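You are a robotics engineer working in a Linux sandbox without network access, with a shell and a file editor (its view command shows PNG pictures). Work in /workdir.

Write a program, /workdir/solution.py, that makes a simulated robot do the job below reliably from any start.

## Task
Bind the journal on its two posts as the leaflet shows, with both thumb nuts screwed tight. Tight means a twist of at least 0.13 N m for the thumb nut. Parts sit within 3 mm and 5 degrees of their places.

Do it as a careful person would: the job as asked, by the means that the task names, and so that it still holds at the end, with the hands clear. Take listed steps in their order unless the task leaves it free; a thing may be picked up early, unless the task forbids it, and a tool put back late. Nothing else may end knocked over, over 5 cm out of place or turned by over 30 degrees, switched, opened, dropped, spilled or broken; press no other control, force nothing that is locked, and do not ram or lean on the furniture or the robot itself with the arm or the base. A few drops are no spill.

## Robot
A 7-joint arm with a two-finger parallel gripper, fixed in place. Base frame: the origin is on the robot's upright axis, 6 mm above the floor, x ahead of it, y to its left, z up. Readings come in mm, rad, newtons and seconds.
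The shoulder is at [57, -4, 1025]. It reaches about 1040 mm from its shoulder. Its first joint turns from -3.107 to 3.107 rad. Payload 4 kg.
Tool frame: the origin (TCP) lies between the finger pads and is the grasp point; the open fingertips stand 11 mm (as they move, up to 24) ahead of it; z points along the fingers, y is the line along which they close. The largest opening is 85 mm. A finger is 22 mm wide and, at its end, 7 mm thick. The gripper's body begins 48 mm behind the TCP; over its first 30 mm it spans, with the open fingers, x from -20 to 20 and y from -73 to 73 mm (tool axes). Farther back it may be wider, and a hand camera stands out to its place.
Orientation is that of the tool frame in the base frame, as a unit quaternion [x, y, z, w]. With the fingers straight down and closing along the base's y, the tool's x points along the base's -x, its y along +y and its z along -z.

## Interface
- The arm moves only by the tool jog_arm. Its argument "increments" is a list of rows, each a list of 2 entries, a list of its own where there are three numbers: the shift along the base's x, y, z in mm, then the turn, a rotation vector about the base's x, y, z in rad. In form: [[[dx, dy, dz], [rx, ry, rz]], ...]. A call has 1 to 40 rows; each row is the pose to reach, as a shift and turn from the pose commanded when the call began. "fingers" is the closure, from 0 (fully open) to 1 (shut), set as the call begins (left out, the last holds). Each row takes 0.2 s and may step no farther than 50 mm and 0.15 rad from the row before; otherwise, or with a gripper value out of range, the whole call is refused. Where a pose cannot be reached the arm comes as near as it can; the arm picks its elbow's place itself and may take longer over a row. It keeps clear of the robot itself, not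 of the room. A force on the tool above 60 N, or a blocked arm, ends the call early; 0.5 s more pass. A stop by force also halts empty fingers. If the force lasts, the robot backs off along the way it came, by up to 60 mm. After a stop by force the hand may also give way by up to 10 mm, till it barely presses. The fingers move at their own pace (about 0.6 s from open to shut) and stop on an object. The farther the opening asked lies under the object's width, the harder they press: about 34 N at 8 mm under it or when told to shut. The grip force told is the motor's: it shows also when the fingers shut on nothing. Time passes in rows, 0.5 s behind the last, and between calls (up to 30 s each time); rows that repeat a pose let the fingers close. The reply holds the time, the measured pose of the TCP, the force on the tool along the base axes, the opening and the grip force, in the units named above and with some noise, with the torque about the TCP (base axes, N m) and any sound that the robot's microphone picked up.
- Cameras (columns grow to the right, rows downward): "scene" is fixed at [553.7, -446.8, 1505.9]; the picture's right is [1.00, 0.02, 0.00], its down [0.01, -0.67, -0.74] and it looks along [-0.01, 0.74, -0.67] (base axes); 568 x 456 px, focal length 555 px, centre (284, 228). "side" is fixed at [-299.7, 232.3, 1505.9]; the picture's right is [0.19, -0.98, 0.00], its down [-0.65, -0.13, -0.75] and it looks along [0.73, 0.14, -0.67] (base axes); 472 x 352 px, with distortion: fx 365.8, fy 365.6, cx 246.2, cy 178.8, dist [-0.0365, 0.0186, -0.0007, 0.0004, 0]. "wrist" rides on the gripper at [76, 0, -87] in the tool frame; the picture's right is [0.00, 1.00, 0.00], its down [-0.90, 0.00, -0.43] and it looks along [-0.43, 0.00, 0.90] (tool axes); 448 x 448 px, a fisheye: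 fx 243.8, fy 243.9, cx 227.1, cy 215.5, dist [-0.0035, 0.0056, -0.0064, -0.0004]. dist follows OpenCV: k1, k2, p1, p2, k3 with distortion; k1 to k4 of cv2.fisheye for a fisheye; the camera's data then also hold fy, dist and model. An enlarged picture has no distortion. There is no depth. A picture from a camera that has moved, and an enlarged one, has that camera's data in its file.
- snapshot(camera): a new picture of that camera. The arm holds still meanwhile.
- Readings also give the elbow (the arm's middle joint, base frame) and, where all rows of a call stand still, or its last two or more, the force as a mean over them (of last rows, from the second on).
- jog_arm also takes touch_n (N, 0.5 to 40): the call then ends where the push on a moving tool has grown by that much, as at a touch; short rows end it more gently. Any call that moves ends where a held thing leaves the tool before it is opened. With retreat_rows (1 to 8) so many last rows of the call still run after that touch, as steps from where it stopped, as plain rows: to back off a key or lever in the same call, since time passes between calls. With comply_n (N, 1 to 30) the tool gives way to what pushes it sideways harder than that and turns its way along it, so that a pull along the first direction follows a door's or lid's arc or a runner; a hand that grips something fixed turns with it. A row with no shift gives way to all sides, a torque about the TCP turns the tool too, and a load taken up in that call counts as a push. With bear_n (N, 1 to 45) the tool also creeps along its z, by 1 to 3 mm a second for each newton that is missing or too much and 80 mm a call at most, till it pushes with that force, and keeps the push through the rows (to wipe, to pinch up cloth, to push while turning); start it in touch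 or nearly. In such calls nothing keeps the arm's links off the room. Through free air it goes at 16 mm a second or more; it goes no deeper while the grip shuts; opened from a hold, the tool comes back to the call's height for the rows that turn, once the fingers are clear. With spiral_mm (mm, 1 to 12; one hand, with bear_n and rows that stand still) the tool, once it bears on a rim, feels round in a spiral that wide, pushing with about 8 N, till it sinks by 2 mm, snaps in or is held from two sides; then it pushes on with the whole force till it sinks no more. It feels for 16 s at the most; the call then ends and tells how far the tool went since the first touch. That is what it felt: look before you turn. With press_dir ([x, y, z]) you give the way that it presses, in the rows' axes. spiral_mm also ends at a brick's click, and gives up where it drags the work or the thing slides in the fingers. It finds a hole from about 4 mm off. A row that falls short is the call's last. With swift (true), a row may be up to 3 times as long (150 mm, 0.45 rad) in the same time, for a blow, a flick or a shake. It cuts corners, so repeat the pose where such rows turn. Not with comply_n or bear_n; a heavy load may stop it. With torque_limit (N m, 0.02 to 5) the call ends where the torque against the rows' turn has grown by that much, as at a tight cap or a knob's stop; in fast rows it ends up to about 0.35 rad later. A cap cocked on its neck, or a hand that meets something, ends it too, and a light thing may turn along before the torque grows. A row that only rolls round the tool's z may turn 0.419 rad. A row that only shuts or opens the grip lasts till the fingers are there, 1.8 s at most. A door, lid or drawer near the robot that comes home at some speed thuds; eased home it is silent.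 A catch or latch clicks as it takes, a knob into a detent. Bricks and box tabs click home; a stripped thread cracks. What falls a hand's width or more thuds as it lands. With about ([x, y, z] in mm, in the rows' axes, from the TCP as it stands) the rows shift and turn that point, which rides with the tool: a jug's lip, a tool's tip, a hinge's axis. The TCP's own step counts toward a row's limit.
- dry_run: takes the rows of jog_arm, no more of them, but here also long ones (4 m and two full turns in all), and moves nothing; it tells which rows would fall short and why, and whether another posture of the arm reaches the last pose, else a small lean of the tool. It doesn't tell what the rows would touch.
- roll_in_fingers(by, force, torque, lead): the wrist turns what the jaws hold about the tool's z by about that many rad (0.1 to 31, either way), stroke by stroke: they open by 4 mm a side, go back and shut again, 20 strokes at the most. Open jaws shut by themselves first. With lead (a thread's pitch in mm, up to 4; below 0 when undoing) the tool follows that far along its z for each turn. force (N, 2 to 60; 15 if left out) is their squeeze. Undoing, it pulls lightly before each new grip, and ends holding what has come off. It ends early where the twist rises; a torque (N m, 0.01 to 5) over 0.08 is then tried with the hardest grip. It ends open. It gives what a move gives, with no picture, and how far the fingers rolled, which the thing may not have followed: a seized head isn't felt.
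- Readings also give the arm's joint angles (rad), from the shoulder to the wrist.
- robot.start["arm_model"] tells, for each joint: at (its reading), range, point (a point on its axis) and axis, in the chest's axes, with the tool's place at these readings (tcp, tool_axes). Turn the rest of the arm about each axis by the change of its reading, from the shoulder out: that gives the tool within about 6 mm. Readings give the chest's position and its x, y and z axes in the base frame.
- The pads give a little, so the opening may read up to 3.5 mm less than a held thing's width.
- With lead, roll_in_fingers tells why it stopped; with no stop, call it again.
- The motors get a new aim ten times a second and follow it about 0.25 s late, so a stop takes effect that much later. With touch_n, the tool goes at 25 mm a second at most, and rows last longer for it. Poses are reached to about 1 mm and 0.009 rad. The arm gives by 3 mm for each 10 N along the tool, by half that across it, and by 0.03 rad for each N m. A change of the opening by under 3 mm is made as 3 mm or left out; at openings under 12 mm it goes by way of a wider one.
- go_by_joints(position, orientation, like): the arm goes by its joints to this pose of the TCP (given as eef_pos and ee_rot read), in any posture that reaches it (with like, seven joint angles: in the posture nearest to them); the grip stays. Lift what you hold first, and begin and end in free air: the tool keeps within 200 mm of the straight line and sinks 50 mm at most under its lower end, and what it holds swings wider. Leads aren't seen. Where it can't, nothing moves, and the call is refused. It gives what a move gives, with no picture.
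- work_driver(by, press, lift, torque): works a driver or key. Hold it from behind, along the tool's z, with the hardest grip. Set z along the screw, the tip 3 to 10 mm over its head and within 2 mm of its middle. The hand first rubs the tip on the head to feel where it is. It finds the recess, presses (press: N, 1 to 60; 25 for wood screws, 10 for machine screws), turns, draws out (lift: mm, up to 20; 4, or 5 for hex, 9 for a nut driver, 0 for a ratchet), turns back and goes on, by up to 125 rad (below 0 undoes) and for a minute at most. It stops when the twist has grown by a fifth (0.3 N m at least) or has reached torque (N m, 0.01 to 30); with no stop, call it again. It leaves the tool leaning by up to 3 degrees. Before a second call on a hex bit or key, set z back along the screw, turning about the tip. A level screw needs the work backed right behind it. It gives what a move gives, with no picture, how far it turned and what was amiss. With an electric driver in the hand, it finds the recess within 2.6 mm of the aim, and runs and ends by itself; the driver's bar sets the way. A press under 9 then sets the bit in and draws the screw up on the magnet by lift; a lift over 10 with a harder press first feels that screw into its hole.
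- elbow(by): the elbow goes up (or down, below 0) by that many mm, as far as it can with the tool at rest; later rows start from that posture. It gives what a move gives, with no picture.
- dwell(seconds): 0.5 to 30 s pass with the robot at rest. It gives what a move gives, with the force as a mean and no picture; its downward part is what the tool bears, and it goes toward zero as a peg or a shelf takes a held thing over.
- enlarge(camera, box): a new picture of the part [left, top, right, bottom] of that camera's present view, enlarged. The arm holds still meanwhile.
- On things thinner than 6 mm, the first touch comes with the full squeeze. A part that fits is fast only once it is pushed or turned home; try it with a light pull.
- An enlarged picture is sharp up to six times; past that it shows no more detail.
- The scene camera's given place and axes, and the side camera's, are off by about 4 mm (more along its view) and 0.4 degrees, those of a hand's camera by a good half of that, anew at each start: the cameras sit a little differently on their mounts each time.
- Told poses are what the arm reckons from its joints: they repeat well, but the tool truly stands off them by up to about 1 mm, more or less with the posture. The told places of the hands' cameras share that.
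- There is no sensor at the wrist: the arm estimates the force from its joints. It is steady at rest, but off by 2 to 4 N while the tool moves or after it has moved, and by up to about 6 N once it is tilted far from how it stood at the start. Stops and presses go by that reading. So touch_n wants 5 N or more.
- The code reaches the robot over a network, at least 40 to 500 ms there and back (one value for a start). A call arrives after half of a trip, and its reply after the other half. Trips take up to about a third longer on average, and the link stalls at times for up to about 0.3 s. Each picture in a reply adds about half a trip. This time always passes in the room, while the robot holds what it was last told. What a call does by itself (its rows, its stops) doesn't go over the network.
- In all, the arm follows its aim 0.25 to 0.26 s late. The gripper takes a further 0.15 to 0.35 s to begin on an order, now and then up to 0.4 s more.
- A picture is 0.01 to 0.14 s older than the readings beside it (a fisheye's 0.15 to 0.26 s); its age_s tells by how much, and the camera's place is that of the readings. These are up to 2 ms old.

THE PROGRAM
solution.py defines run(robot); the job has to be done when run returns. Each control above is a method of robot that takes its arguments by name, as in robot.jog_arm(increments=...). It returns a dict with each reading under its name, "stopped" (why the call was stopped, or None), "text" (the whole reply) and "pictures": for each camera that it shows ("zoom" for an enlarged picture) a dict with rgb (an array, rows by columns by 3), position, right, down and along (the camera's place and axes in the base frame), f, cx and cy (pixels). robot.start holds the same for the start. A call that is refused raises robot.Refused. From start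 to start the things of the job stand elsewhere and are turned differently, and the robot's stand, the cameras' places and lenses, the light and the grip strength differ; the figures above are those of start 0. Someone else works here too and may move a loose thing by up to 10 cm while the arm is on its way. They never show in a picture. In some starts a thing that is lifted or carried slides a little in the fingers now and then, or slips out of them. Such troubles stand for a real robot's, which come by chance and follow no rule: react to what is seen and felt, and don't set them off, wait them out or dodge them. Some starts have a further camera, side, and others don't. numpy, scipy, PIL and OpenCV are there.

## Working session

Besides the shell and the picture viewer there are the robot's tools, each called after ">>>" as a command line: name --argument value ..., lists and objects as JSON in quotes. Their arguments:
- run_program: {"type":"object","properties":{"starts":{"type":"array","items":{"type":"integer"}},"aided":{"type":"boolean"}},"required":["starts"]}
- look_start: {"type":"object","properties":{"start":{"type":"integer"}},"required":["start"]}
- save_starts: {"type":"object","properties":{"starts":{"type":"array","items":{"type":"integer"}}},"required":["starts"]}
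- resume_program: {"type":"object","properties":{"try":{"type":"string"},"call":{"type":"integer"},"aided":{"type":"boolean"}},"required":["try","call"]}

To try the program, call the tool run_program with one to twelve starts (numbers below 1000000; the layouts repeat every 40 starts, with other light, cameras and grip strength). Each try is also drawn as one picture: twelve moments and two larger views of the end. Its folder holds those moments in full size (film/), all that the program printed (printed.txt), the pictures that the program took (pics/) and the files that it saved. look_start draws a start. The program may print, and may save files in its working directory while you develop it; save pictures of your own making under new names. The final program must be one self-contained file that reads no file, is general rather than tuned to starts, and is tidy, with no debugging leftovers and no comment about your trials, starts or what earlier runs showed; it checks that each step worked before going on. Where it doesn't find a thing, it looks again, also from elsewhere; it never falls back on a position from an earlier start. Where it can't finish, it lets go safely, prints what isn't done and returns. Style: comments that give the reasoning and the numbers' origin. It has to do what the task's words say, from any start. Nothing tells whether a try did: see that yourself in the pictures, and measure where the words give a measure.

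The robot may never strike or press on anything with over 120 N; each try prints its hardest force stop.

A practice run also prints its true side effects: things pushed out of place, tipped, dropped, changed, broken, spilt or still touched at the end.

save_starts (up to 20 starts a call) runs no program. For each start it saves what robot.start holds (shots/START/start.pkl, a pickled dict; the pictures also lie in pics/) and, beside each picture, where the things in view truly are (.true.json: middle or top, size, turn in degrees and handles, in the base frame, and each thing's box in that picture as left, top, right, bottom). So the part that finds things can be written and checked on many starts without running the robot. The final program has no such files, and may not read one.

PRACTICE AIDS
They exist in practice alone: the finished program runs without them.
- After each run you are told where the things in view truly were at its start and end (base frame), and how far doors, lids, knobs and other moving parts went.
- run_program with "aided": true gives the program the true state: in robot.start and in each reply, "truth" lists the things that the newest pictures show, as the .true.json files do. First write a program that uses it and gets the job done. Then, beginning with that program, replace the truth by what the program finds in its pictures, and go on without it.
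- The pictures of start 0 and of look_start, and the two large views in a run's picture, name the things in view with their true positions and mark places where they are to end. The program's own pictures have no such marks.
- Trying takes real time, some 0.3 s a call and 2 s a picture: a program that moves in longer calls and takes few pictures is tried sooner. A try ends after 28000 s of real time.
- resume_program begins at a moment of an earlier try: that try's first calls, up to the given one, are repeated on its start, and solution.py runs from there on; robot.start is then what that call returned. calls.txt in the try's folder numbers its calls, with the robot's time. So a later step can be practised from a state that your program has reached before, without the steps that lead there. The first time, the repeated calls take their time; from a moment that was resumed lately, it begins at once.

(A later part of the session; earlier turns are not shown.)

```bash
cd /workdir && sed -n 331,800p src/g_job.py
```

```text
        """How far above this tool pose the hand has to let go to stay clear; infinite if that won't do.
        Plans keep a reserve, which the leeway gives up once the load is in the fingers."""
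        skew, off_axis = angle_between(load.held[:3, 2], -Z) / DEG, np.hypot(*load.held[:2, 3])
        if skew > 16 + 5 * leeway or (load.kind is NUT and max(skew - 3, off_axis - 1) > leeway):
            return np.inf  # a nut is turned by rolling the tool, so it has to be held coaxially
        short = max(0.0, 1 - terrain.hand_clearance(tool, load.width))
        # The palm keeps the lowest beads off their seats; past the thread they slide down by themselves.
        may_fall = self.tips[0, 2] - 2 * THREAD - (tool @ load.held)[2, 3] if load.kind is BEAD else 0
        return short if short <= max(may_fall, 0) + leeway else np.inf

    def plan_threading(self, load, post, terrain, since, leeway=0):
        """A cost, and the tool pose with the load on its seat; infinite if it can't get there."""
        seat = self.seat(load.kind, post)
        is_page = isinstance(load.kind, Page)
        options = []
        for yaw in [0] if is_page else np.arange(0, 360, 15) * DEG:
            tool = nudged(seat, [0, 0, 0, 0, 0, yaw]) @ inverse(load.held)
            options.append((self.arm.strain(shifted(tool, Z * (self.tips[0, 2] - seat[2, 3] + 20)), since), tool))
        hidden = (~past_hand(apply(load.held, at_height(HOLES, 0)), load.width)).sum() if is_page else 0
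        best = np.inf, None
        for cost, tool in sorted(options, key=lambda option: option[0]):
            if cost < best[0] and self.arm.posture(tool) is not None:
                cost += 8 * hidden + 0.3 * self.shortfall(load, tool, terrain, leeway)
                best = min(best, (cost, tool), key=lambda option: option[0])
        return best

    def plan_grasp(self, thing, post):
        """The best grasp, if there is any."""
        board = self.board if thing.board is None else thing.board
        others = [other for other in self.loose + self.bound if other is not thing]
        terrain, at_posts = Terrain(board, self.tips, others, 2.5, (2.5, 2.5)), self.posts_terrain(post)
        if isinstance(thing.kind, Page):
            terrain.add_thing(thing, 0, ornament=False)
        best = np.inf, None
        for cost, axes, offset, width, middle, line in sorted(grasp_options(thing), key=lambda option: option[0]):
            if cost >= best[0]:
                break
            tool = pose_of(middle - axes @ [offset, 0, fingertip_z(width) - 6], axes)
            cost += self.arm.strain(shifted(tool, Z * LOOK))
            cost += 10 * sum(np.linalg.norm((tool - failed)[:3, 3]) < 20 and abs(tool[:3, 1] @ failed[:3, 1]) > 0.9
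                             for failed in self.fumbles)
            if cost >= best[0] or self.arm.posture(tool) is None:
                continue
            tool = shifted(tool, Z * max(0.0, GAP - terrain.hand_clearance(tool, width)))
            overlap = pad_overlap(tool, width, middle, line)
            cost += 2 * max(0.0, 7 - overlap)
            if overlap < 3.5 or cost >= best[0]:
                continue
            load = Load(thing.kind, width, facing_hand(thing.kind, inverse(tool) @ thing.pose))
            threading = self.plan_threading(load, post, at_posts, tool)[0]
            detour = 25 + release_attitude(load.kind, load.held, width)[0] if threading > 25 else np.inf
            if cost + min(threading, detour) < best[0]:
                best = cost + min(threading, detour), Grasp(tool, load, threading < detour)
        return best[1]

    def plan_spot(self, avoid):
        """A tool pose that sets the load down on a free part of the board, within easy reach."""
        load, arm = self.load, self.arm
        is_page = isinstance(load.kind, Page)
        attitude = release_attitude(load.kind, load.held, load.width)[1]
        terrain, roomy = self.terrain(3), self.terrain(6 if is_page else 22)
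        spots = at_height(grid_points(np.arange(-345, 346, 15), np.arange(-135, 136, 15)), 0)
        spots = spots[(roomy.under(spots) <= 0) & (is_page | inside(BOARD, spots, -45))]
        places = apply(self.board, spots)
        costs = (0.01 * np.linalg.norm((places - arm.pose[:3, 3])[:, :2], axis=1)
                 + 0.03 * np.abs(np.linalg.norm((places - arm.shoulder)[:, :2], axis=1) - 500)
                 + 10 * (self.terrain(36).under(spots) > 0))  # room for the open fingers at any roll
        for place in avoid:
            costs[np.linalg.norm((places - place)[:, :2], axis=1) < 60] = np.inf
        best = np.inf, None
        for index, yaw in itertools.product(np.argsort(costs), np.arange(0, 360, 15) * DEG):
            if costs[index] + 1 >= best[0]:
                break
            axes = turn(Z * yaw) @ attitude
            tool = pose_of(places[index] - axes @ load.held[:3, 3], axes)
            points = apply(terrain.to_board @ tool, load.points)
            if is_page and roomy.under(points).max() > 0:
                continue
            lift = max(0.5 - points[:, 2].min(), GAP - (apply(tool, hand_points(round(load.width)))
                                                       - self.board[:3, 3])[:, 2].min())
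            tool = shifted(tool, Z * lift)
            cost = costs[index] + arm.strain(tool)
            if is_page:  # it is to be taken up again with the camera on the side of the holes
                cost += arm.strain(pose_of(tool[:3, 3], fingers_down(heading(axes @ load.held[:3, :3]))), tool)
            if cost < best[0] and terrain.hand_clearance(tool, load.width) > 0.5:
                best = cost, tool
        if best[1] is None:
            raise GiveUp(f"there is no room to set the {load.kind.name} down")
        return best[1]

    # ---------------------------------------------------------------------------------- handling

    def pick(self, kind, post):
        """Take up a thing of this kind. Returns whether it can go straight on the posts."""
        thing, grasp = self.choose(kind, post)
        try:
            grasp = self.approach(thing, grasp, post)
            self.grip(thing, grasp)
        except Setback:
            self.fumbles.append(grasp.tool)
            raise
        return grasp.direct

    def approach(self, thing, grasp, post):
        """Look at a thing from just over its grasp, and return the grasp for where it really is."""
        kind = thing.kind
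        for _ in range(3):
            self.arm.open_to(grasp.load.width + PLAY)
            self.travel(shifted(grasp.tool, Z * LOOK))
            found = self.look_closely(thing) or (isinstance(kind, Ring) and self.look_at_face(thing))
            if not found or thing.kind is not kind:
                raise Setback(f"the {kind.name} isn't where it was seen")
            before, grasp = grasp.tool, self.plan_grasp(thing, post)
            if grasp is None:
                raise Setback(f"there is no room to grip the {kind.name}")
            step = inverse(before) @ grasp.tool
            if np.linalg.norm(step[:3, 3]) < 15 and np.linalg.norm(turn_vector(step[:3, :3])) < 0.3:
                break  # the look was taken from near enough to hold for this grasp
        return grasp

    def grip(self, thing, grasp):
        arm = self.arm
        arm.open_to(grasp.load.width + PLAY)
        self.travel(shifted(grasp.tool, Z * 40))
        if not arm.move(grasp.tool, 8, touch_n=TOUCH) and np.linalg.norm((arm.pose - grasp.tool)[:3, 3]) > 2.5:
            raise Setback(f"the hand met something on its way down to the {thing.kind.name}")
        arm.set_opening(0)
        self.loose.remove(thing)
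        self.load = Load(thing.kind, grasp.load.width, facing_hand(thing.kind, inverse(arm.pose) @ thing.pose))
        self.check_grip()
        self.rise(30)
        if self.load.width > RING_HEIGHT:  # else the pads hide it
            self.measure_load()

    def holding(self):
        return self.load is not None and self.arm.opening > self.load.width - 6

    def check_grip(self):
        """The opening may read up to 3.5 mm less than the width held."""
        if not self.holding() or self.arm.opening > self.load.width + 2.5:
            raise Setback(f"the {self.load.kind.name} isn't in the fingers as planned")

    def measure_load(self):
        """See how the load sits in the fingers: it can slide along the pads and swivel between them."""
        self.check_grip()
        load, tool = self.load, self.arm.pose
        is_page = isinstance(load.kind, Page)
        model = sheet_model if is_page else ring_model(load.kind)
        view = self.arm.picture(apply(tool @ load.held, body_points(load.kind) * (1.15 if is_page else 1.9)))
        pivot = pose_of([0, 0, fingertip_z(load.width) - 4])
        best = 0.0, None
        for swivel in np.array([0, 10, -10, 22, -22, 36, -36]) * DEG:
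            guess = tool @ nudged(pivot, [0, 0, 0, 0, swivel, 0]) @ inverse(pivot) @ load.held
            guess = slide_model(view, model, guess, 7, tool[:3, 2], 1.0 if is_page else 0.5)[1]
            pose = fit_edges(view, model, guess, (4, 2, 1, 0.7) if is_page else (2, 1, 0.6, 0.4),
                             (4, 1, 2, 0.04, 0.2, 0.05), tool[:3, :3])
            best = max(best, (edge_support(view, model, pose, 0.35), pose), key=lambda fit: fit[0])
            if best[0] > 0.75:
                break
        if best[0] < 0.45:
            raise Setback(f"the {load.kind.name} can't be made out in the fingers")
        load.held = facing_hand(load.kind, inverse(tool) @ best[1])
        return view

    def let_go(self):
        self.arm.set_opening(self.load.width + PLAY)
        self.load = None

    def set_down(self):
        """Put the load on a free spot, from where it can be gripped square."""
        arm, load, avoid = self.arm, self.load, []
        for _ in range(3):
            tool = self.plan_spot(avoid)
            self.travel(shifted(tool, Z * 30))
            if arm.move(tool, 8, touch_n=TOUCH) or arm.pose[2, 3] < tool[2, 3] + 3 or not self.holding():
                break
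            avoid.append(tool[:3, 3])
            self.rise(30)
        pose = arm.pose @ load.held
        self.let_go()
        self.rise(40)
        if isinstance(load.kind, Ring) and abs(pose[2, 2]) > 0.5:
            pose = pose_of([*pose[:2, 3], self.board[2, 3] + RING_HEIGHT / 2], self.board[:3, :3])
        self.loose.append(Thing(load.kind, pose, evidence=50))

    def find_tips(self, post):
        """Measure one post's tip, or both, in the arm's present reckoning. False unless all are seen."""
        wanted, seen = (0, 1) if post is None else (post,), {}
        for index in wanted:
            guess = self.board @ pose_of([*HOLES[index], POST_HEIGHT])
            view = self.arm.picture_round(guess[:3, 3], 10)
            pose = slide_model(view, tip_model, guess, 5, blur=0.2)[1]
            pose = fit_edges(view, tip_model, pose, (0.6, 0.4, 0.3), (1, 1, 0.05, 1e-4, 1e-4, 1e-4))
            if edge_support(view, tip_model, pose, 0.2) > 0.45:
                seen[index] = pose[:2, 3] - self.tips[index, :2]
        if seen:  # a tip that isn't seen has moved like the other
            self.tips[:, :2] += np.array(list(seen.values()))
        return len(seen) == len(wanted)

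    def carry_to_posts(self, post):
        """Bring the load beside the posts and measure their tips.

        The tool is already turned as it will be, and the camera as plumb over the tips as it can be
        with a clear view, so that the errors of the arm's reckoning and of the camera's mount drop out.
        """
        arm, load = self.arm, self.load
        tool = self.plan_threading(load, post, self.posts_terrain(post, LEEWAY), arm.aim, LEEWAY)[1]
        if tool is None:
            raise Setback(f"the {load.kind.name} can't be threaded in this grip")
        tool = shifted(tool, Z * (self.tips[0, 2] + HOVER + 7 + load.underside - (tool @ load.held)[2, 3]))
        tips = self.tips if post is None else self.tips[[post]]
        shifts = at_height(grid_points(*[np.arange(-160, 161, 10)] * 2), 0)
        around = np.concatenate([tip + at_height(polygon(8, 8), 0) for tip in tips]) - shifts[:, None]
        camera, to_load = tool @ CAMERA_MOUNT, inverse(tool @ load.held)
        rays = unit(around - camera[:3, 3])
        behind_load = inside(SHEET if post is None else polygon(load.kind.radius, 8),
                             sight_crossings(apply(to_load, around), apply(to_load, camera[:3, 3])), 8)
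        clear = past_hand(apply(inverse(tool), around), load.width) & ~behind_load & (rays @ camera[:3, 2] > 0.72)
        # Expected errors: the tips' height is known to 0.7 mm, and the reckoning drifts by 0.4 % of a move.
        errors = 0.7 * np.tan(np.arccos(-rays[..., 2])).max(1) + 0.004 * np.linalg.norm(shifts, axis=1)
        lookouts = (shifted(tool, shifts[index]) for index in np.argsort(errors) if clear[index].all())
        self.travel(next((pose for pose in lookouts if arm.posture(pose) is not None), tool))
        self.check_grip()
        if not self.find_tips(post):
            raise Setback("the posts' tips aren't to be seen")

    def hole_offsets(self, post):
        """From the tips to the load's holes."""
        return apply(self.arm.pose @ self.load.held, self.load.holes) - (self.tips if post is None else self.tips[post])

    def over_tips(self, post, height):
        """The aim that puts the load level, with its holes this high over the tips."""
        part, seat = self.arm.pose @ self.load.held, self.seat(self.load.kind, post)
        axes = (seat if post is None else level(part))[:3, :3]  # a ring's turn about its bore is free
        goal = pose_of([*seat[:2, 3], self.tips[0, 2] + height + self.load.underside], axes)
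        return goal @ inverse(part) @ self.arm.aim

    def line_up(self, post):
        """Bring the load's holes over the tips; it is measured again after each move, as it may slide."""
        # The arm's rounding leaves up to 0.7 mm; the posts' chamfers take 1.5 mm.
        for tolerance in (0.9, 0.9, 0.9, 1.1, 1.2, 1.3):
            self.measure_load()
            offsets = self.hole_offsets(post) - Z * HOVER
            if (np.linalg.norm(offsets[:, :2], axis=1).max() < tolerance and np.abs(offsets[:, 2]).max() < 1.5
                    and angle_between((self.arm.pose @ self.load.held)[:3, 2], Z) < 3 * DEG):
                return
            self.go(self.over_tips(post, HOVER), 15)
        raise Setback(f"the {self.load.kind.name} can't be lined up with the posts")

    def enter(self, post):
        """Lower the load over the tips. A miss swivels it in the fingers before much force is felt,
        so the camera has to confirm it."""
        height = 3 - THREAD
        arrived = self.arm.move(self.over_tips(post, height), 3, touch_n=TOUCH)
        self.measure_load()
        return arrived and self.hole_offsets(post)[:, 2].max() < height + 2.5

    def pass_step(self, post, release):
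        """Where the thread ends, a hole catches on the post unless it is central to half a millimetre.
        A caught load is at a known height to the tips, so one view then gives its offset precisely."""
        arm, load = self.arm, self.load
        heights = 1.5 - THREAD, max(-5 - THREAD, release - 1)
        for _ in range(6):
            arm.follow([self.over_tips(post, height) for height in heights], 1.5, touch_n=6)
            eye = self.measure_load().eye
            part, excess = arm.pose @ load.held, self.hole_offsets(post)[:, 2] + THREAD
            if excess.max() < -1.5:
                return True
            if abs(excess.mean()) < 2:
                ray = apply(part, load.holes).mean(0) - eye
                load.held = inverse(arm.pose) @ shifted(part, -excess.mean() * ray / ray[2])
                self.find_tips(post)
        return False

    def thread(self, post):
        """Put the load on the posts, lower it to its seat, let go and see that it lies there."""
        arm, load = self.arm, self.load
        for _ in range(4):
            self.carry_to_posts(post)
            self.line_up(post)
            above = arm.aim
            release = self.seat(load.kind, post)[2, 3] - load.underside - self.tips[0, 2]
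            release += self.shortfall(load, self.over_tips(post, release), self.posts_terrain(post, LEEWAY), LEEWAY)
            if release > -THREAD - 2:
                raise Setback(f"the {load.kind.name} has slid too far in the fingers")
            if self.enter(post) and self.pass_step(post, release):
                rest = self.hole_offsets(post)[:, 2].mean() - release - 0.5
                if rest > 0.5:
                    arm.move(shifted(arm.aim, -Z * rest), 8 if rest > 10 else 2, touch_n=TOUCH)
                if self.hole_offsets(post)[:, 2].mean() < release + 8:
                    break  # past the step, it slides the last few mm by itself
            self.check_grip()
            self.rise(above[2, 3] - arm.aim[2, 3])
        else:
            raise Setback(f"the {load.kind.name} doesn't go on the posts")
        self.let_go()
        self.rise(above[2, 3] + 8 - arm.aim[2, 3])
        if not self.is_seated(load.kind, post, self.find_on_posts(load.kind, post)):
            raise Setback(f"the {load.kind.name} isn't in its place")

    def start_nut(self, post):
        """Set the nut on the thread, some 5 mm down the post, and give it half a turn."""
        self.carry_to_posts(post)
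        for _ in range(3):  # after the touch the hand may give way, and lift the nut off again
            self.line_up(post)
            self.arm.move(self.over_tips(post, -THREAD), 1.5, touch_n=6)
            self.measure_load()
            tilt = angle_between((self.arm.pose @ self.load.held)[:3, 2], Z)
            if self.hole_offsets(post)[0, 2] < -3.5 and tilt < 6 * DEG:
                break
        else:
            raise Setback("the nut doesn't sit square on the post")
        self.arm.roll(3, TIGHT)
        self.load = None

    def tighten(self, post):
        """Run down the nut that is on a post, till it lies on the cover and the twist has risen."""
        arm, twisted = self.arm, False
        for call in range(10):  # it takes six turns, and a call makes about two and a half
            nut = self.find_on_posts(NUT, post)
            if nut is None:
                raise Setback("the nut isn't to be seen on its post")
            if twisted and self.is_seated(NUT, post, nut):
                return self.rise(40)
            # The hand gives way while it rolls, so it is set back on the nut's axis each time.
            self.go(self.nut_grip(nut, yaw_and_lean(arm.aim[:3, :3])[0]), 8, touch_n=TOUCH)
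            if twisted:  # hard before it is down: it is cocked, and half a turn back frees it
                arm.roll(-3, 3 * TIGHT)
            # Ask for half as much again, as the twist is an estimate; for less only if the pads slip first.
            twisted = arm.roll(31, (1.55 if call < 5 else 1.15) * TIGHT)
        raise GiveUp("a nut doesn't come tight")

    @staticmethod
    def nut_grip(nut, yaw):
        return pose_of(nut[:3, 3] + Z * (fingertip_z(2 * NUT.radius) + 2 - RING_HEIGHT / 2), fingers_down(yaw))

    def find_on_posts(self, kind, post):
        """The pose of a thing of this kind on or just over its seat, seen from where the hand is; or None."""
        seat, model = self.seat(kind, post), model_of(kind)
        view = self.arm.picture(apply(seat, body_points(kind) * (1.2 if isinstance(kind, Page) else 2.2)))
        pose = slide_model(view, model, seat, 6 if kind is NUT else 3, blur=0.6)[1]
        pose = fit_edges(view, model, pose, (2, 1, 0.6, 0.4), (3, 3, 1 if kind is BEAD else 3, 0.03, 0.03, 0.03))
        found = (page_shows(view, kind, pose, self.board) if isinstance(kind, Page)
                 else edge_support(view, model, pose, 0.4) > 0.6)
        return pose if found and np.linalg.norm((pose - seat)[:2, 3]) < 5 else None

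    def is_seated(self, kind, post, pose):
        """The cover and the nuts can stick 3 mm over their seats, the other parts only much higher."""
        return pose is not None and pose[2, 3] - self.seat(kind, post)[2, 3] < (2 if kind in (PAGES[-1], NUT) else 3)

    # --------------------------------------------------------------------------------- the steps

    def empty_hand(self):
        """After a setback: what is still held goes to a free spot."""
        self.arm.jog([self.arm.aim] * 2)
        if self.holding():
            self.arm.move(shifted(self.arm.aim, Z * 25))
            with suppress(Setback):
                self.measure_load()
            self.set_down()
        elif self.load:
            self.let_go()

    def inspect(self, kind, post):
        """Look from either side for this step's thing on its seat: it may have fallen into place."""
        middle, across = self.seat(kind, post)[:3, 3], self.board[:3, 1]
        for side in (-70, 70):
            self.look_from(middle + self.board[:3, :3] @ [side, -50, 260 + self.board[2, 3] - middle[2]],
                           middle - 60 * across, across)
            pose = self.find_on_posts(kind, post)
            if pose is not None:
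                return pose
        return None

    def recover(self, kind, post):
        """Get an empty hand and a true map again. Returns whether that has finished the step."""
        self.empty_hand()
        pose = self.inspect(kind, post)
        if kind is NUT and pose is not None:
            grips_above = [shifted(self.nut_grip(pose, yaw * DEG), Z * 22) for yaw in range(0, 360, 30)]
            self.arm.set_opening(2 * NUT.radius + PLAY)
            self.travel(min(grips_above, key=self.arm.strain))
            self.tighten(post)
            return True
        if self.is_seated(kind, post, pose):
            return True
        self.take_stock(kind)
        return False

    def add(self, kind, post):
        """One step of the leaflet."""
        troubled, self.fumbles = False, []
        for _ in range(12):
            try:
                if troubled and self.recover(kind, post):
                    break
                troubled = False
                if not self.pick(kind, post):
                    self.set_down()
                elif kind is NUT:
                    self.start_nut(post)
                    self.tighten(post)
                    break
                else:
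                    self.thread(post)
                    break
            except (Setback, self.arm.robot.Refused) as setback:
                print(f"Part {len(self.bound) + 1}: {setback}.")
                troubled = True
        else:
            raise GiveUp(f"the {kind.name} couldn't be put on")
        self.bound.append(Thing(kind, self.seat(kind, post)))

    def withdraw(self):
        """Leave nothing in the fingers, and lift the hand clear of the work."""
        arm = self.arm
        with suppress(Setback, GiveUp, arm.robot.Refused):
            self.empty_hand()
        if self.holding():
            arm.move(shifted(arm.aim, -Z * 150), 8, touch_n=TOUCH)
            self.let_go()
        arm.move(shifted(arm.aim, Z * 100))


def run(robot):
    job = Job(robot)
    try:
        job.find_board()
        for kind, post in STEPS:
            job.add(kind, post)
        print("The journal is bound and both nuts are tight.")
    except (GiveUp, robot.Refused) as reason:
        missing = ", ".join(kind.name for kind, _ in STEPS[len(job.bound):])
        print(f"Stopped, as {reason}. Not done: {missing}.")
    job.withdraw()
```

```bash
cd /workdir && cat src/c_vision.py src/d_find.py
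```

```text
# ------------------------------------------------------------------------------ pictures and edges

def past_hand(points, opening, eye=CAMERA_MOUNT[:3, 3]):
    """Which points, given in the tool frame, the fingers and the palm don't hide from the camera."""
    rays = points - eye + 1e-9
    seen = np.ones(rays.shape[:-1], bool)
    for low, high in hand_boxes(opening)[:9]:
        a, b = (low - 0.4 - eye) / rays, (high + 0.4 - eye) / rays
        enter, leave = np.minimum(a, b).max(-1), np.maximum(a, b).min(-1)
        seen &= ~((enter < leave) & (enter < 1) & (leave > 0))
    return seen


class View:
    """An enlarged (hence distortion-free) wrist picture, with the camera's calibrated pose."""

    def __init__(self, picture, correction, opening):
        axes = np.array([picture["right"], picture["down"], picture["along"]]).T
        self.told = pose_of(picture["position"], Rotation.from_matrix(axes).as_matrix())
        self.pose = self.told @ correction
        self.tool = self.told @ inverse(CAMERA_MOUNT)
        self.opening = opening
        self.f = float(picture["f"])
        self.centre = np.array([picture["cx"], picture["cy"]]) - 0.5  # told from the pixel's corner
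        self.rgb = np.asarray(picture["rgb"], np.float32)
        self._blurred = {0: self.rgb}
        self._fields = {}

    @property
    def eye(self):
        return self.pose[:3, 3]

    def project(self, points):
        local = (np.asarray(points) - self.eye) @ self.pose[:3, :3]
        return local[..., :2] / np.maximum(local[..., 2:], 1e-6) * self.f + self.centre

    def pixel_size(self, point):
        return float((np.asarray(point) - self.eye) @ self.pose[:3, 2]) / self.f

    def onto_plane(self, pixels, point, normal=Z):
        flat = (np.asarray(pixels, float) - self.centre) / self.f
        rays = np.concatenate([flat, np.ones_like(flat[..., :1])], -1) @ self.pose[:3, :3].T
        return self.eye + rays * (((point - self.eye) @ normal) / (rays @ normal))[..., None]

    def shows(self, points, border=3):
        """Which points are inside the picture and not behind the fingers or the palm."""
        pixels = self.project(points)
        framed = ((pixels > border) & (pixels < np.array(self.rgb.shape[1::-1]) - 1 - border)).all(-1)
        to_tool = inverse(self.tool)
        return framed & past_hand(apply(to_tool, points), self.opening, apply(to_tool, self.eye))

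    def blurred(self, sigma):
        key = round(sigma * 2) / 2
        if key not in self._blurred:
            self._blurred[key] = cv2.GaussianBlur(self.rgb, (0, 0), key)
        return self._blurred[key]

    def colours(self, pixels, sigma=0):
        return sample(self.blurred(sigma), pixels)

    def edge_field(self, sigma):
        """Per pixel, an edge's doubled direction as a vector, of length 1 for any clear edge."""
        key = max(1.0, round(sigma * 2) / 2)
        if key not in self._fields:
            image = np.log(self.blurred(key) + 15)  # ratios, so that shade doesn't matter
            gx, gy = (cv2.Sobel(image, -1, *d, scale=key / 8) for d in ((1, 0), (0, 1)))
            field = np.dstack([(gx * gx - gy * gy).sum(2), 2 * (gx * gy).sum(2)])
            size = np.linalg.norm(field, axis=2, keepdims=True) + 1e-9
            self._fields[key] = field / size * np.sqrt(size) / (np.sqrt(size) + 0.06)
        return self._fields[key]

    def from_above(self, frame, xs, ys):
        """The picture laid onto the frame's xy plane (rows follow ys), and where it is valid."""
        points = apply(frame, np.dstack([*np.meshgrid(xs, ys), np.zeros((len(ys), len(xs)))]))
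        shrink = abs(xs[1] - xs[0]) / self.pixel_size(points[len(ys) // 2, len(xs) // 2])
        return self.colours(self.project(points), 0.4 * shrink if shrink > 1.3 else 0), self.shows(points)


def sample(image, pixels):
    """The image's values at fractional pixels, for any shape of array."""
    flat = np.asarray(pixels, np.float32).reshape(-1, 2)
    rows = -(-len(flat) // 1024)
    grid = np.resize(flat, (rows, 1024, 2))
    values = cv2.remap(image, grid, None, cv2.INTER_LINEAR, borderMode=cv2.BORDER_REPLICATE)
    return values.reshape(rows * 1024, -1)[:len(flat)].reshape(*np.shape(pixels)[:-1], -1)


# An edge model is a function that, given the camera's place in the thing's own frame, returns the
# edges in sight as rows [point, direction, darker]. Where darker is 1 the picture has to get darker
# to the right of the direction (seen from above); that tells a rim from the foot of its wall.

def outline_edges(outline, z, spacing, darker=0.0):
    """Points along an anticlockwise outline (clockwise for a hole), clear of its corners."""
    rows = []
    for a, b in zip(outline, np.roll(outline, -1, 0)):
        count = max(1, round(np.linalg.norm(b - a) / spacing))
        for share in (np.arange(count) + 0.5) / count:
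            rows.append([*(a + share * (b - a)), z, *unit(b - a), 0, darker])
    return np.array(rows)


def circle_edges(centre, radius, count, darker=0.0):
    """Points on a level circle; a negative radius makes it a hole."""
    out = at_height(polygon(1, count), 0)
    return np.c_[centre + out * abs(radius), np.cross(Z, out) * np.sign(radius), np.full(count, darker)]


def wall_in_sight(edges, eye):
    """Sine of the angle under which the wall below each point of a rim is seen."""
    return (np.cross(edges[:, 3:6], Z) * unit(eye - edges[:, :3])).sum(1)


def with_shaded_wall(edges, eye):
    return np.c_[edges[:, :6], wall_in_sight(edges, eye) > 0.05]


def edge_pixels(view, model, pose):
    """The model's visible edge points in the picture: rows, pixels and normals to the right."""
    rows = model(apply(inverse(pose), view.eye))
    rows = rows[view.shows(apply(pose, rows[:, :3]))]
    pixels = view.project(apply(pose, rows[:, :3]))
    along = unit(view.project(apply(pose, rows[:, :3] + 0.1 * rows[:, 3:6])) - pixels)
    return rows, pixels, np.c_[-along[:, 1], along[:, 0]]


def seek_edges(view, pixels, normals, darker, reach):
    """Distance in pixels from each point to the best edge across it, and that edge's contrast."""
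    step = max(0.5, reach / 8)
    offsets = np.arange(-np.ceil(reach / step) - 2, np.ceil(reach / step) + 3) * step
    along = np.c_[normals[:, 1], -normals[:, 0]]
    grid = (pixels[:, None, None] + offsets[:, None, None] * normals[:, None, None]
            + np.arange(-2, 3)[:, None] * max(1, step) * along[:, None, None])
    profile = view.colours(grid, max(0.5, 0.7 * step)).mean(2)  # the mean along it calms the texture
    slope = profile[:, 2:] - profile[:, :-2]
    strength = np.linalg.norm(slope, axis=2)
    strength[(slope.sum(2) > 0) & (darker[:, None] > 0)] = 0
    left, mid, right = strength[:, :-2], strength[:, 1:-1], strength[:, 2:]
    offsets = offsets[2:-2]
    merit = mid * ((mid >= left) & (mid > right)) * np.exp(-(offsets / reach) ** 2)
    at = np.arange(len(pixels)), merit.argmax(1)
    curve = np.minimum(left[at] - 2 * mid[at] + right[at], -1e-6)
    distance = offsets[at[1]] + step * np.clip(0.5 * (left[at] - right[at]) / curve, -0.5, 0.5)
    contrast = mid[at] / (profile[:, 2:-2][at].mean(1) + 20) * (merit[at] > 0)
    return distance, contrast


def fit_edges(view, model, guess, reaches, slack, axes=np.eye(3)):
    """The pose that lays the model's edges on the picture's, sought within ever shorter reaches (mm).
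    Slack tells how far it may be off the guess, along and about the axes. Robust weights let hidden
    or wrongly matched stretches drop out."""
    def moved(step):
        return pose_of(guess[:3, 3] + axes @ step[:3], turn(axes @ step[3:]) @ guess[:3, :3])

    step, prior = np.zeros(6), np.asarray(slack, float) ** -2
    size = view.pixel_size(guess[:3, 3])
    for reach in reaches:
        rows, pixels, normals = edge_pixels(view, model, moved(step))
        if len(rows) < 6:
            break
        distance, contrast = seek_edges(view, pixels, normals, rows[:, 6], max(1.5, reach / size))
        error, trust = -distance * size, np.clip(contrast / 0.15, 0, 1) ** 2 / 0.3 ** 2  # an edge is good to 0.3 mm
        slopes = np.array([((view.project(apply(moved(step + probe), rows[:, :3])) - pixels) * normals).sum(1)
                           for probe in 1e-4 * np.eye(6)]).T * size / 1e-4
        change = np.zeros(6)
        for scale in (reach, reach / 2, reach / 3, reach / 4, reach / 4):
            weight = trust / (1 + ((error + slopes @ change) / scale) ** 2) ** 2
            change = -np.linalg.solve(slopes.T @ (slopes * weight[:, None]) + np.diag(prior),
                                      slopes.T @ (error * weight) + step * prior)
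        step = step + change
    return moved(step)


def edge_support(view, model, pose, tolerance=0.3):
    """The share of the model's edges in sight that the picture bears out (0 if few are in sight)."""
    rows, pixels, normals = edge_pixels(view, model, pose)
    if len(rows) < 0.3 * len(model(apply(inverse(pose), view.eye))):
        return 0.0
    tolerance = max(0.8, tolerance / view.pixel_size(pose[:3, 3]))
    distance, contrast = seek_edges(view, pixels, normals, rows[:, 6], 4 * tolerance)
    return float(np.mean((np.abs(distance) < tolerance) * np.clip(contrast / 0.06, 0, 1)))


def doubled(directions):
    """Directions at twice their angle, so that opposite ones are alike."""
    return np.c_[directions[:, 0] ** 2 - directions[:, 1] ** 2, 2 * directions[:, 0] * directions[:, 1]]


def slide_model(view, model, pose, reach, normal=Z, blur=0.4):
    """Slide the model over the picture by up to reach, in the plane with that normal, to where its
    edges agree best. Returns the agreement (-1 to 1) and the pose."""
    rows, pixels, normals = edge_pixels(view, model, pose)
    if len(rows) < 12:
        return -1.0, pose
    size = view.pixel_size(pose[:3, 3])
    sigma = max(1.0, blur / size)
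    steps = np.arange(-round(reach / size / sigma), round(reach / size / sigma) + 1) * sigma
    shifts = grid_points(steps, steps)
    scores = (sample(view.edge_field(sigma), pixels + shifts[:, None]) * doubled(normals)).sum(2).mean(1)
    place = view.onto_plane(view.project(pose[:3, 3]) + shifts[scores.argmax()], pose[:3, 3], normal)
    return float(scores.max()), pose_of(place, pose[:3, :3])

# ------------------------------------------------------------------------------ finding the things

ON_A_FLOOR = (3, 3, 0.1, 0.005, 0.005, 0.2)  # the slack of what can only slide and turn
LEANING = (3, 3, 0.5, 0.2, 0.2, 0.2)


def panel_model(_eye):
    return outline_edges(PANEL, PANEL_Z, 3, darker=1)


def jig_model(eye):
    return np.r_[panel_model(eye), with_shaded_wall(outline_edges(JIG, JIG_HEIGHT, 4), eye)]


BOARD_EDGES = outline_edges(BOARD, 0, 2)


def board_model(eye):
    return with_shaded_wall(BOARD_EDGES, eye)


def wall_outlines(radius, heights, eye):
    """The two lines where an upright cylinder's wall turns out of sight."""
    spread = np.arccos(min(1.0, radius / max(np.hypot(*eye[:2]), 1e-6)))
    sides = [unit(turn(Z * angle) @ (eye * [1, 1, 0])) * radius for angle in (-spread, spread)]
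    return np.array([[*(side + Z * z), *Z, 0] for side in sides for z in heights]).reshape(-1, 7)


def tip_model(eye):
    """A post's flat tip, the far side of its chamfer and the outlines of the thread below."""
    shoulder = circle_edges(-1.4 * Z, POST_RADIUS, 20)
    length = int(9 * np.linalg.norm(unit(eye)[:2]))
    return np.r_[circle_edges(np.zeros(3), TIP_RADIUS, 24), shoulder[wall_in_sight(shoulder, eye) < 0],
                 wall_outlines(POST_RADIUS, np.linspace(-2, -9, length), eye)]


SHEET_EDGES = np.concatenate([outline_edges(SHEET, 0, 4)]
                             + [circle_edges([*hole, 0], -HOLE_RADIUS, 14) for hole in HOLES])
SEAM_EDGES = np.array([edge for edge in outline_edges(PRINT, 0, 5) if edge[0] == PRINT[0, 0]])


def sheet_model(eye):
    return np.r_[with_shaded_wall(SHEET_EDGES, eye), SEAM_EDGES]


@lru_cache(None)
def page_model(page):
    top = outline_edges(page.ornament, page.height - BEVEL, 3)
    return lambda eye: np.r_[sheet_model(eye), with_shaded_wall(top, eye)]


@lru_cache(None)
def ring_model(ring):
    top = Z * RING_HEIGHT / 2
    rim, foot = circle_edges(top, ring.radius, 40), circle_edges(-top, ring.radius, 40)
    bore = circle_edges(top, -ring.bore, 14)

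    def model(eye):
        flip = np.array([1, 1, 1] if eye[2] > 0 else [1, -1, -1])  # a ring's two faces are alike
        eye = eye * flip
        facing = wall_in_sight(rim, eye) > 0.1  # else the foot can't be told from the rim
        face = np.r_[rim, bore] if unit(eye - top)[2] > 0.12 else rim[facing]
        heights = np.linspace(-4, 4, int(7 * np.linalg.norm(unit(eye)[:2])))
        return np.r_[face, foot[facing], wall_outlines(ring.radius, heights, eye)] * [*flip, *flip, 1]
    return model


def model_of(kind):
    return page_model(kind) if isinstance(kind, Page) else ring_model(kind)


def find_jig(view, centre):
    """A score and the board's rough pose: a light frame round an orange panel on dark green, on grey."""
    cell, origin = 4.0, np.array([-68.0, -88.0])
    template = np.full((45, 35, 3), 110, np.float32)
    for outline, colour in ((JIG, (215, 170, 140)), (SHEET, (45, 60, 45)), (PANEL, (210, 135, 75))):
        cv2.fillPoly(template, [np.round((outline - origin) / cell * 16).astype(np.int32)], colour, shift=4)
    steps = np.arange(-480, 481, cell)
    image, valid = view.from_above(pose_of(centre), steps, steps)
    image[~valid] = 110
    best = 0.0, None
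    for yaw in np.arange(0, 360, 6) * DEG:
        frame = pose_of(centre, turn(Z * yaw))
        pixels = (np.dstack(np.meshgrid(steps, steps)) @ frame[:2, :2].T - steps[0]) / cell
        scores = cv2.matchTemplate(sample(image, pixels), template, cv2.TM_CCOEFF_NORMED)
        _, score, _, corner = cv2.minMaxLoc(scores)
        if score > best[0]:
            best = score, frame @ pose_of([*(steps[list(corner)] - origin), 0])
    return best


def calibrate(views, board):
    """The camera's true mount and the board's pose, from pictures of the panel taken from all sides.
    Returns both, and the misfit that is left in mm."""
    corners = at_height(PANEL, PANEL_Z)
    seen = []
    for view in views:
        pose = slide_model(view, panel_model, board, 12, blur=1.0)[1]
        pose = fit_edges(view, panel_model, pose, (3, 1.5, 0.8), (9, 9, 9, 0.005, 0.005, 0.03))
        if edge_support(view, panel_model, pose) > 0.7:
            seen.append((view, view.project(apply(pose, corners))))
    if len(seen) < len(views) - 1:
        return np.eye(4), board, np.inf

    def poses(numbers):
        return nudged(np.eye(4), numbers[:6]), nudged(level(board), [*numbers[6:9], 0, 0, numbers[9]])

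    def misfit(numbers):
        correction, frame = poses(numbers)
        errors = []
        for view, pixels in seen:
            view.pose = view.told @ correction
            errors.append((view.project(apply(frame, corners)) - pixels) * view.pixel_size(frame[:3, 3]))
        # The mount is said to be off by some 3 mm and 0.004 rad; a corner is found to 0.15 mm.
        return np.r_[np.ravel(errors), 0.15 * numbers[:3] / 3, 0.15 * numbers[3:6] / 0.004]

    best = least_squares(misfit, np.zeros(10), x_scale="jac", loss="soft_l1", f_scale=0.3)
    return *poses(best.x), float(np.sqrt(np.mean(best.fun ** 2)))


def top_view(views, frame, xs, ys):
    """One picture from above out of several, the sharpest on top, and where it is valid."""
    image, covered = np.zeros((len(ys), len(xs), 3), np.float32), np.zeros((len(ys), len(xs)), bool)
    for view in sorted(views, key=lambda view: view.f):
        part, valid = view.from_above(frame, xs, ys)
        image[valid | ~covered] = part[valid | ~covered]
        covered |= valid
    return image, covered


def peaks(score, least, count, spacing):
    """The (value, row, column) of the highest values, at least spacing cells apart."""
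    score = np.float32(score)
    for _ in range(count):
        row, column = np.unravel_index(score.argmax(), score.shape)
        if score[row, column] < least:
            return
        yield score[row, column], row, column
        cv2.circle(score, (int(column), int(row)), int(spacing), 0, -1)


def likeness(colours, colour):
    """1 for the same colour. Brightness may differ by half and the ratios of colours by a third."""
    ratios = np.log((np.asarray(colours) + 10) / (np.asarray(colour) + 10))
    brightness = ratios.mean(-1, keepdims=True)
    return np.exp(-(brightness[..., 0] / 0.7) ** 2 - (((ratios - brightness) / 0.3) ** 2).sum(-1))


def ornament_scores(image, cell, page):
    """How much each place in a picture from above looks like the ornament amid the page's print."""
    steps = np.arange(-int(36 / cell), int(36 / cell) + 1) * cell
    distance = np.hypot(*np.meshgrid(steps, steps))
    middle, around = np.float32(distance < 14), np.float32((distance > 24) & (distance < 34))
    printed, ornament = (likeness(image, colour) for colour in page.colours)
    return (cv2.filter2D(printed, -1, around / around.sum())
            * np.sqrt(cv2.filter2D(np.clip(ornament - printed, 0, 1), -1, middle / middle.sum()).clip(0)))


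def fit_page(view, page, guess, reaches=(4, 2.5, 1.5, 1)):
    """The pose of a page that lies about as guessed."""
    return fit_edges(view, page_model(page), guess, reaches, (9, 9, 9, 0.1, 0.1, 0.1))


def search_page(view, page, ornament, reach, floors=()):
    """The same from the rough place of its ornament alone. A page lies flat, or tilts by some 15 degrees
    on the board's edge. With floors (base heights) it may stand on one of them, propped up at any angle."""
    top, yaws = np.array([ORNAMENT_X, 0, page.height]), [turn(Z * yaw * DEG) for yaw in range(0, 360, 8)]
    guesses = [(ornament, turn(lean) @ yaw) for lean in [np.zeros(3), *at_height(polygon(15 * DEG, 6), 0)]
               for yaw in yaws]
    tilts = [np.zeros(3)] + [edge * tilt * DEG for edge in (X, Y, -X, -Y) for tilt in (12, 25, 38, 50, 62)]
    for floor, yaw, tilt in itertools.product(floors, yaws, tilts):
        rotation = yaw @ turn(tilt)
        height = floor + ((top - at_height(SHEET, -SHEET_THICKNESS)) @ rotation[2]).max()
        guesses.append((view.onto_plane(view.project(ornament), Z * height), rotation))
    trials = sorted((slide_model(view, page_model(page), pose_of(place - rotation @ top, rotation), reach, blur=2.0)
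                     for place, rotation in guesses if rotation[:, 2] @ unit(view.eye - place) > 0.3),
                    key=lambda trial: -trial[0])
    return max((fit_page(view, page, pose, (6, 4, 2.5, 1.5, 1)) for _, pose in trials[:40 if floors else 8]),
               key=lambda pose: edge_support(view, page_model(page), pose, 0.5))


def ornament_support(view, page, pose, tolerance):
    return edge_support(view, lambda _: outline_edges(page.ornament, page.height - BEVEL, 3), pose, tolerance)


def page_kind(view, pose):
    """Which page lies at this pose. Colours shift with the light, so the ornament's outline counts for more."""
    def match(page):
        middle = page.ornament.mean(0)
        spots = (at_height(polygon(32, 24, middle), 0), at_height(polygon(10, 12, middle), page.height))
        colours = [np.median(view.colours(view.project(apply(pose, points)), 2), 0) for points in spots]
        return (likeness(colours[0], page.colours[0]) * np.sqrt(likeness(colours[1], page.colours[1]))
                * (ornament_support(view, page, pose, 0.7) + 0.1) ** 3)
    return max(PAGES, key=match)


def near_jig(board, point):
    """Whether a page with its middle or its ornament at this point can be touching the jig."""
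    return inside(JIG, apply(inverse(board), point), 90)


def page_shows(view, page, pose, board):
    """Whether this page lies at this pose. At the jig, the sheet below may bear out most of its edges,
    and the paper's grain nearly half of its ornament's, so more is asked there."""
    support = edge_support(view, page_model(page), pose, 0.5)
    ornament = max(ornament_support(view, page, pose, tolerance) for tolerance in (0.7, 1.0))
    return (support > 0.58 and page_kind(view, pose) is page
            and (support + ornament > 1.25 or not near_jig(board, pose[:3, 3])))


def blob_scores(image, cell):
    """How much a ring-sized patch differs from what lies left and right of it. The board's long
    edges, the mat and the table's grain all run along x, so they drop out."""
    image = np.log(cv2.GaussianBlur(image, (0, 0), 1.0 / cell) + 15)
    offsets = np.round(np.r_[-45:-12:4, 13:46:4] / cell).astype(int)
    columns = np.arange(image.shape[1])
    background = np.median([image[:, np.clip(columns + offset, 0, columns[-1])] for offset in offsets], axis=0)
    differs = np.clip(np.linalg.norm(image - background, axis=2) / 0.35, 0, 1)
    return cv2.GaussianBlur(differs, (0, 0), 4 / cell) - cv2.GaussianBlur(differs, (0, 0), 12 / cell)


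def bore_scores(image, cell):
    """How much darker a spot is than all that lies 6 mm from it, as a flat ring's bore is."""
    light = np.log(cv2.GaussianBlur(image.mean(2), (0, 0), 1.0 / cell) + 15)
    around = [np.roll(light, offset, (0, 1)) for offset in np.round(polygon(6 / cell, 8)).astype(int)]
    return np.min(around, axis=0) - light


def seen_past_board(model, pose, board):
    """The model without what the board hides of a thing on the table."""
    to_board = inverse(board) @ pose

    def visible(eye):
        rows = model(eye)
        points, eye = apply(to_board, rows[:, :3]), apply(to_board, eye)
        return rows[(points[:, 2] > -1) | ~inside(BOARD, sight_crossings(points, eye), 1.0)]
    return visible


def ring_evidence(view, model, pose):
    """The length of edge in mm that the model explains, less some for what it wrongly foretells."""
    rows, pixels, normals = edge_pixels(view, model, pose)
    if len(rows) < 12:
        return 0.0
    red, green, _ = np.median(view.colours(0.7 * pixels + 0.3 * pixels.mean(0)), 0)
    if red < 0.85 * green:  # neither wood nor brass, but a square of the cutting mat's grid
        return 0.0
    size = view.pixel_size(pose[:3, 3])
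    lengths = np.linalg.norm(view.project(apply(pose, rows[:, :3] + 1.4 * rows[:, 3:6])) - pixels, axis=1) * size
    distance, contrast = seek_edges(view, pixels, normals, rows[:, 6], max(2.0, 1.5 / size))
    aligned = (unit(sample(view.edge_field(0.35 / size), pixels)) * doubled(normals)).sum(1).clip(0)
    hits = np.exp(-(distance / max(0.8, 0.45 / size)) ** 2) * np.clip(contrast / 0.08, 0, 1) * aligned
    return float(((hits - 0.3) * lengths).sum())


def search_ring(view, point, board, floors, reach):
    """The best account of a ring in the direction of a point, on one of the floors (heights in the
    board frame): bead or nut; flat, on its side, or leaning against something. None if there is none."""
    def resting(ring, floor, pose):
        upright = min(1.0, abs(pose[2, 2]))
        height = floor + ring.radius * np.sqrt(1 - upright ** 2) + RING_HEIGHT / 2 * upright
        return pose_of(view.onto_plane(view.project(pose[:3, 3]), board[:3, 3] + Z * height), pose[:3, :3])

    def possible(floor, pose):
        local = apply(inverse(board), pose[:3, 3])
        if floor == TABLE_Z:
            return not inside(BOARD, local, 2.5)
        return floor != 0 or (inside(BOARD, local, 2.5) and not inside(JIG, local, 2.5))

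    def best_of(attitudes):
        trials = []
        for ring, floor, (tilt, yaw) in itertools.product((BEAD, NUT), floors, attitudes):
            pose = resting(ring, floor, pose_of(point, board[:3, :3] @ turn(Z * yaw) @ turn(Y * tilt)))
            agreement, pose = slide_model(view, ring_model(ring), pose, reach, blur=0.7)
            if possible(floor, pose):
                trials.append((agreement, ring, floor, pose, 0 < tilt < 90 * DEG))
        things = []
        for _, ring, floor, pose, leaning in sorted(trials, key=lambda trial: -trial[0])[:6]:
            model = seen_past_board(ring_model(ring), pose, board)
            for reaches in ((2, 1.4), (1, 0.7)):
                pose = resting(ring, floor, fit_edges(view, model, pose, reaches, LEANING if leaning else ON_A_FLOOR))
            if possible(floor, pose):  # a leaning ring has more freedom to fit, which is held against it
                things.append(Thing(ring, pose, ring_evidence(view, model, pose) - 5 * leaning))
        return things

    found = best_of([(0, 0)])
    if not any(thing.evidence > 38 for thing in found):  # three quarters of a flat ring's edges
        found += best_of([(90 * DEG, yaw * DEG) for yaw in range(0, 180, 15)])
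        found += best_of([(tilt * DEG, yaw * DEG) for tilt in (20, 45, 65) for yaw in range(0, 360, 30)])
    return max(found, key=lambda thing: thing.evidence, default=None)
```

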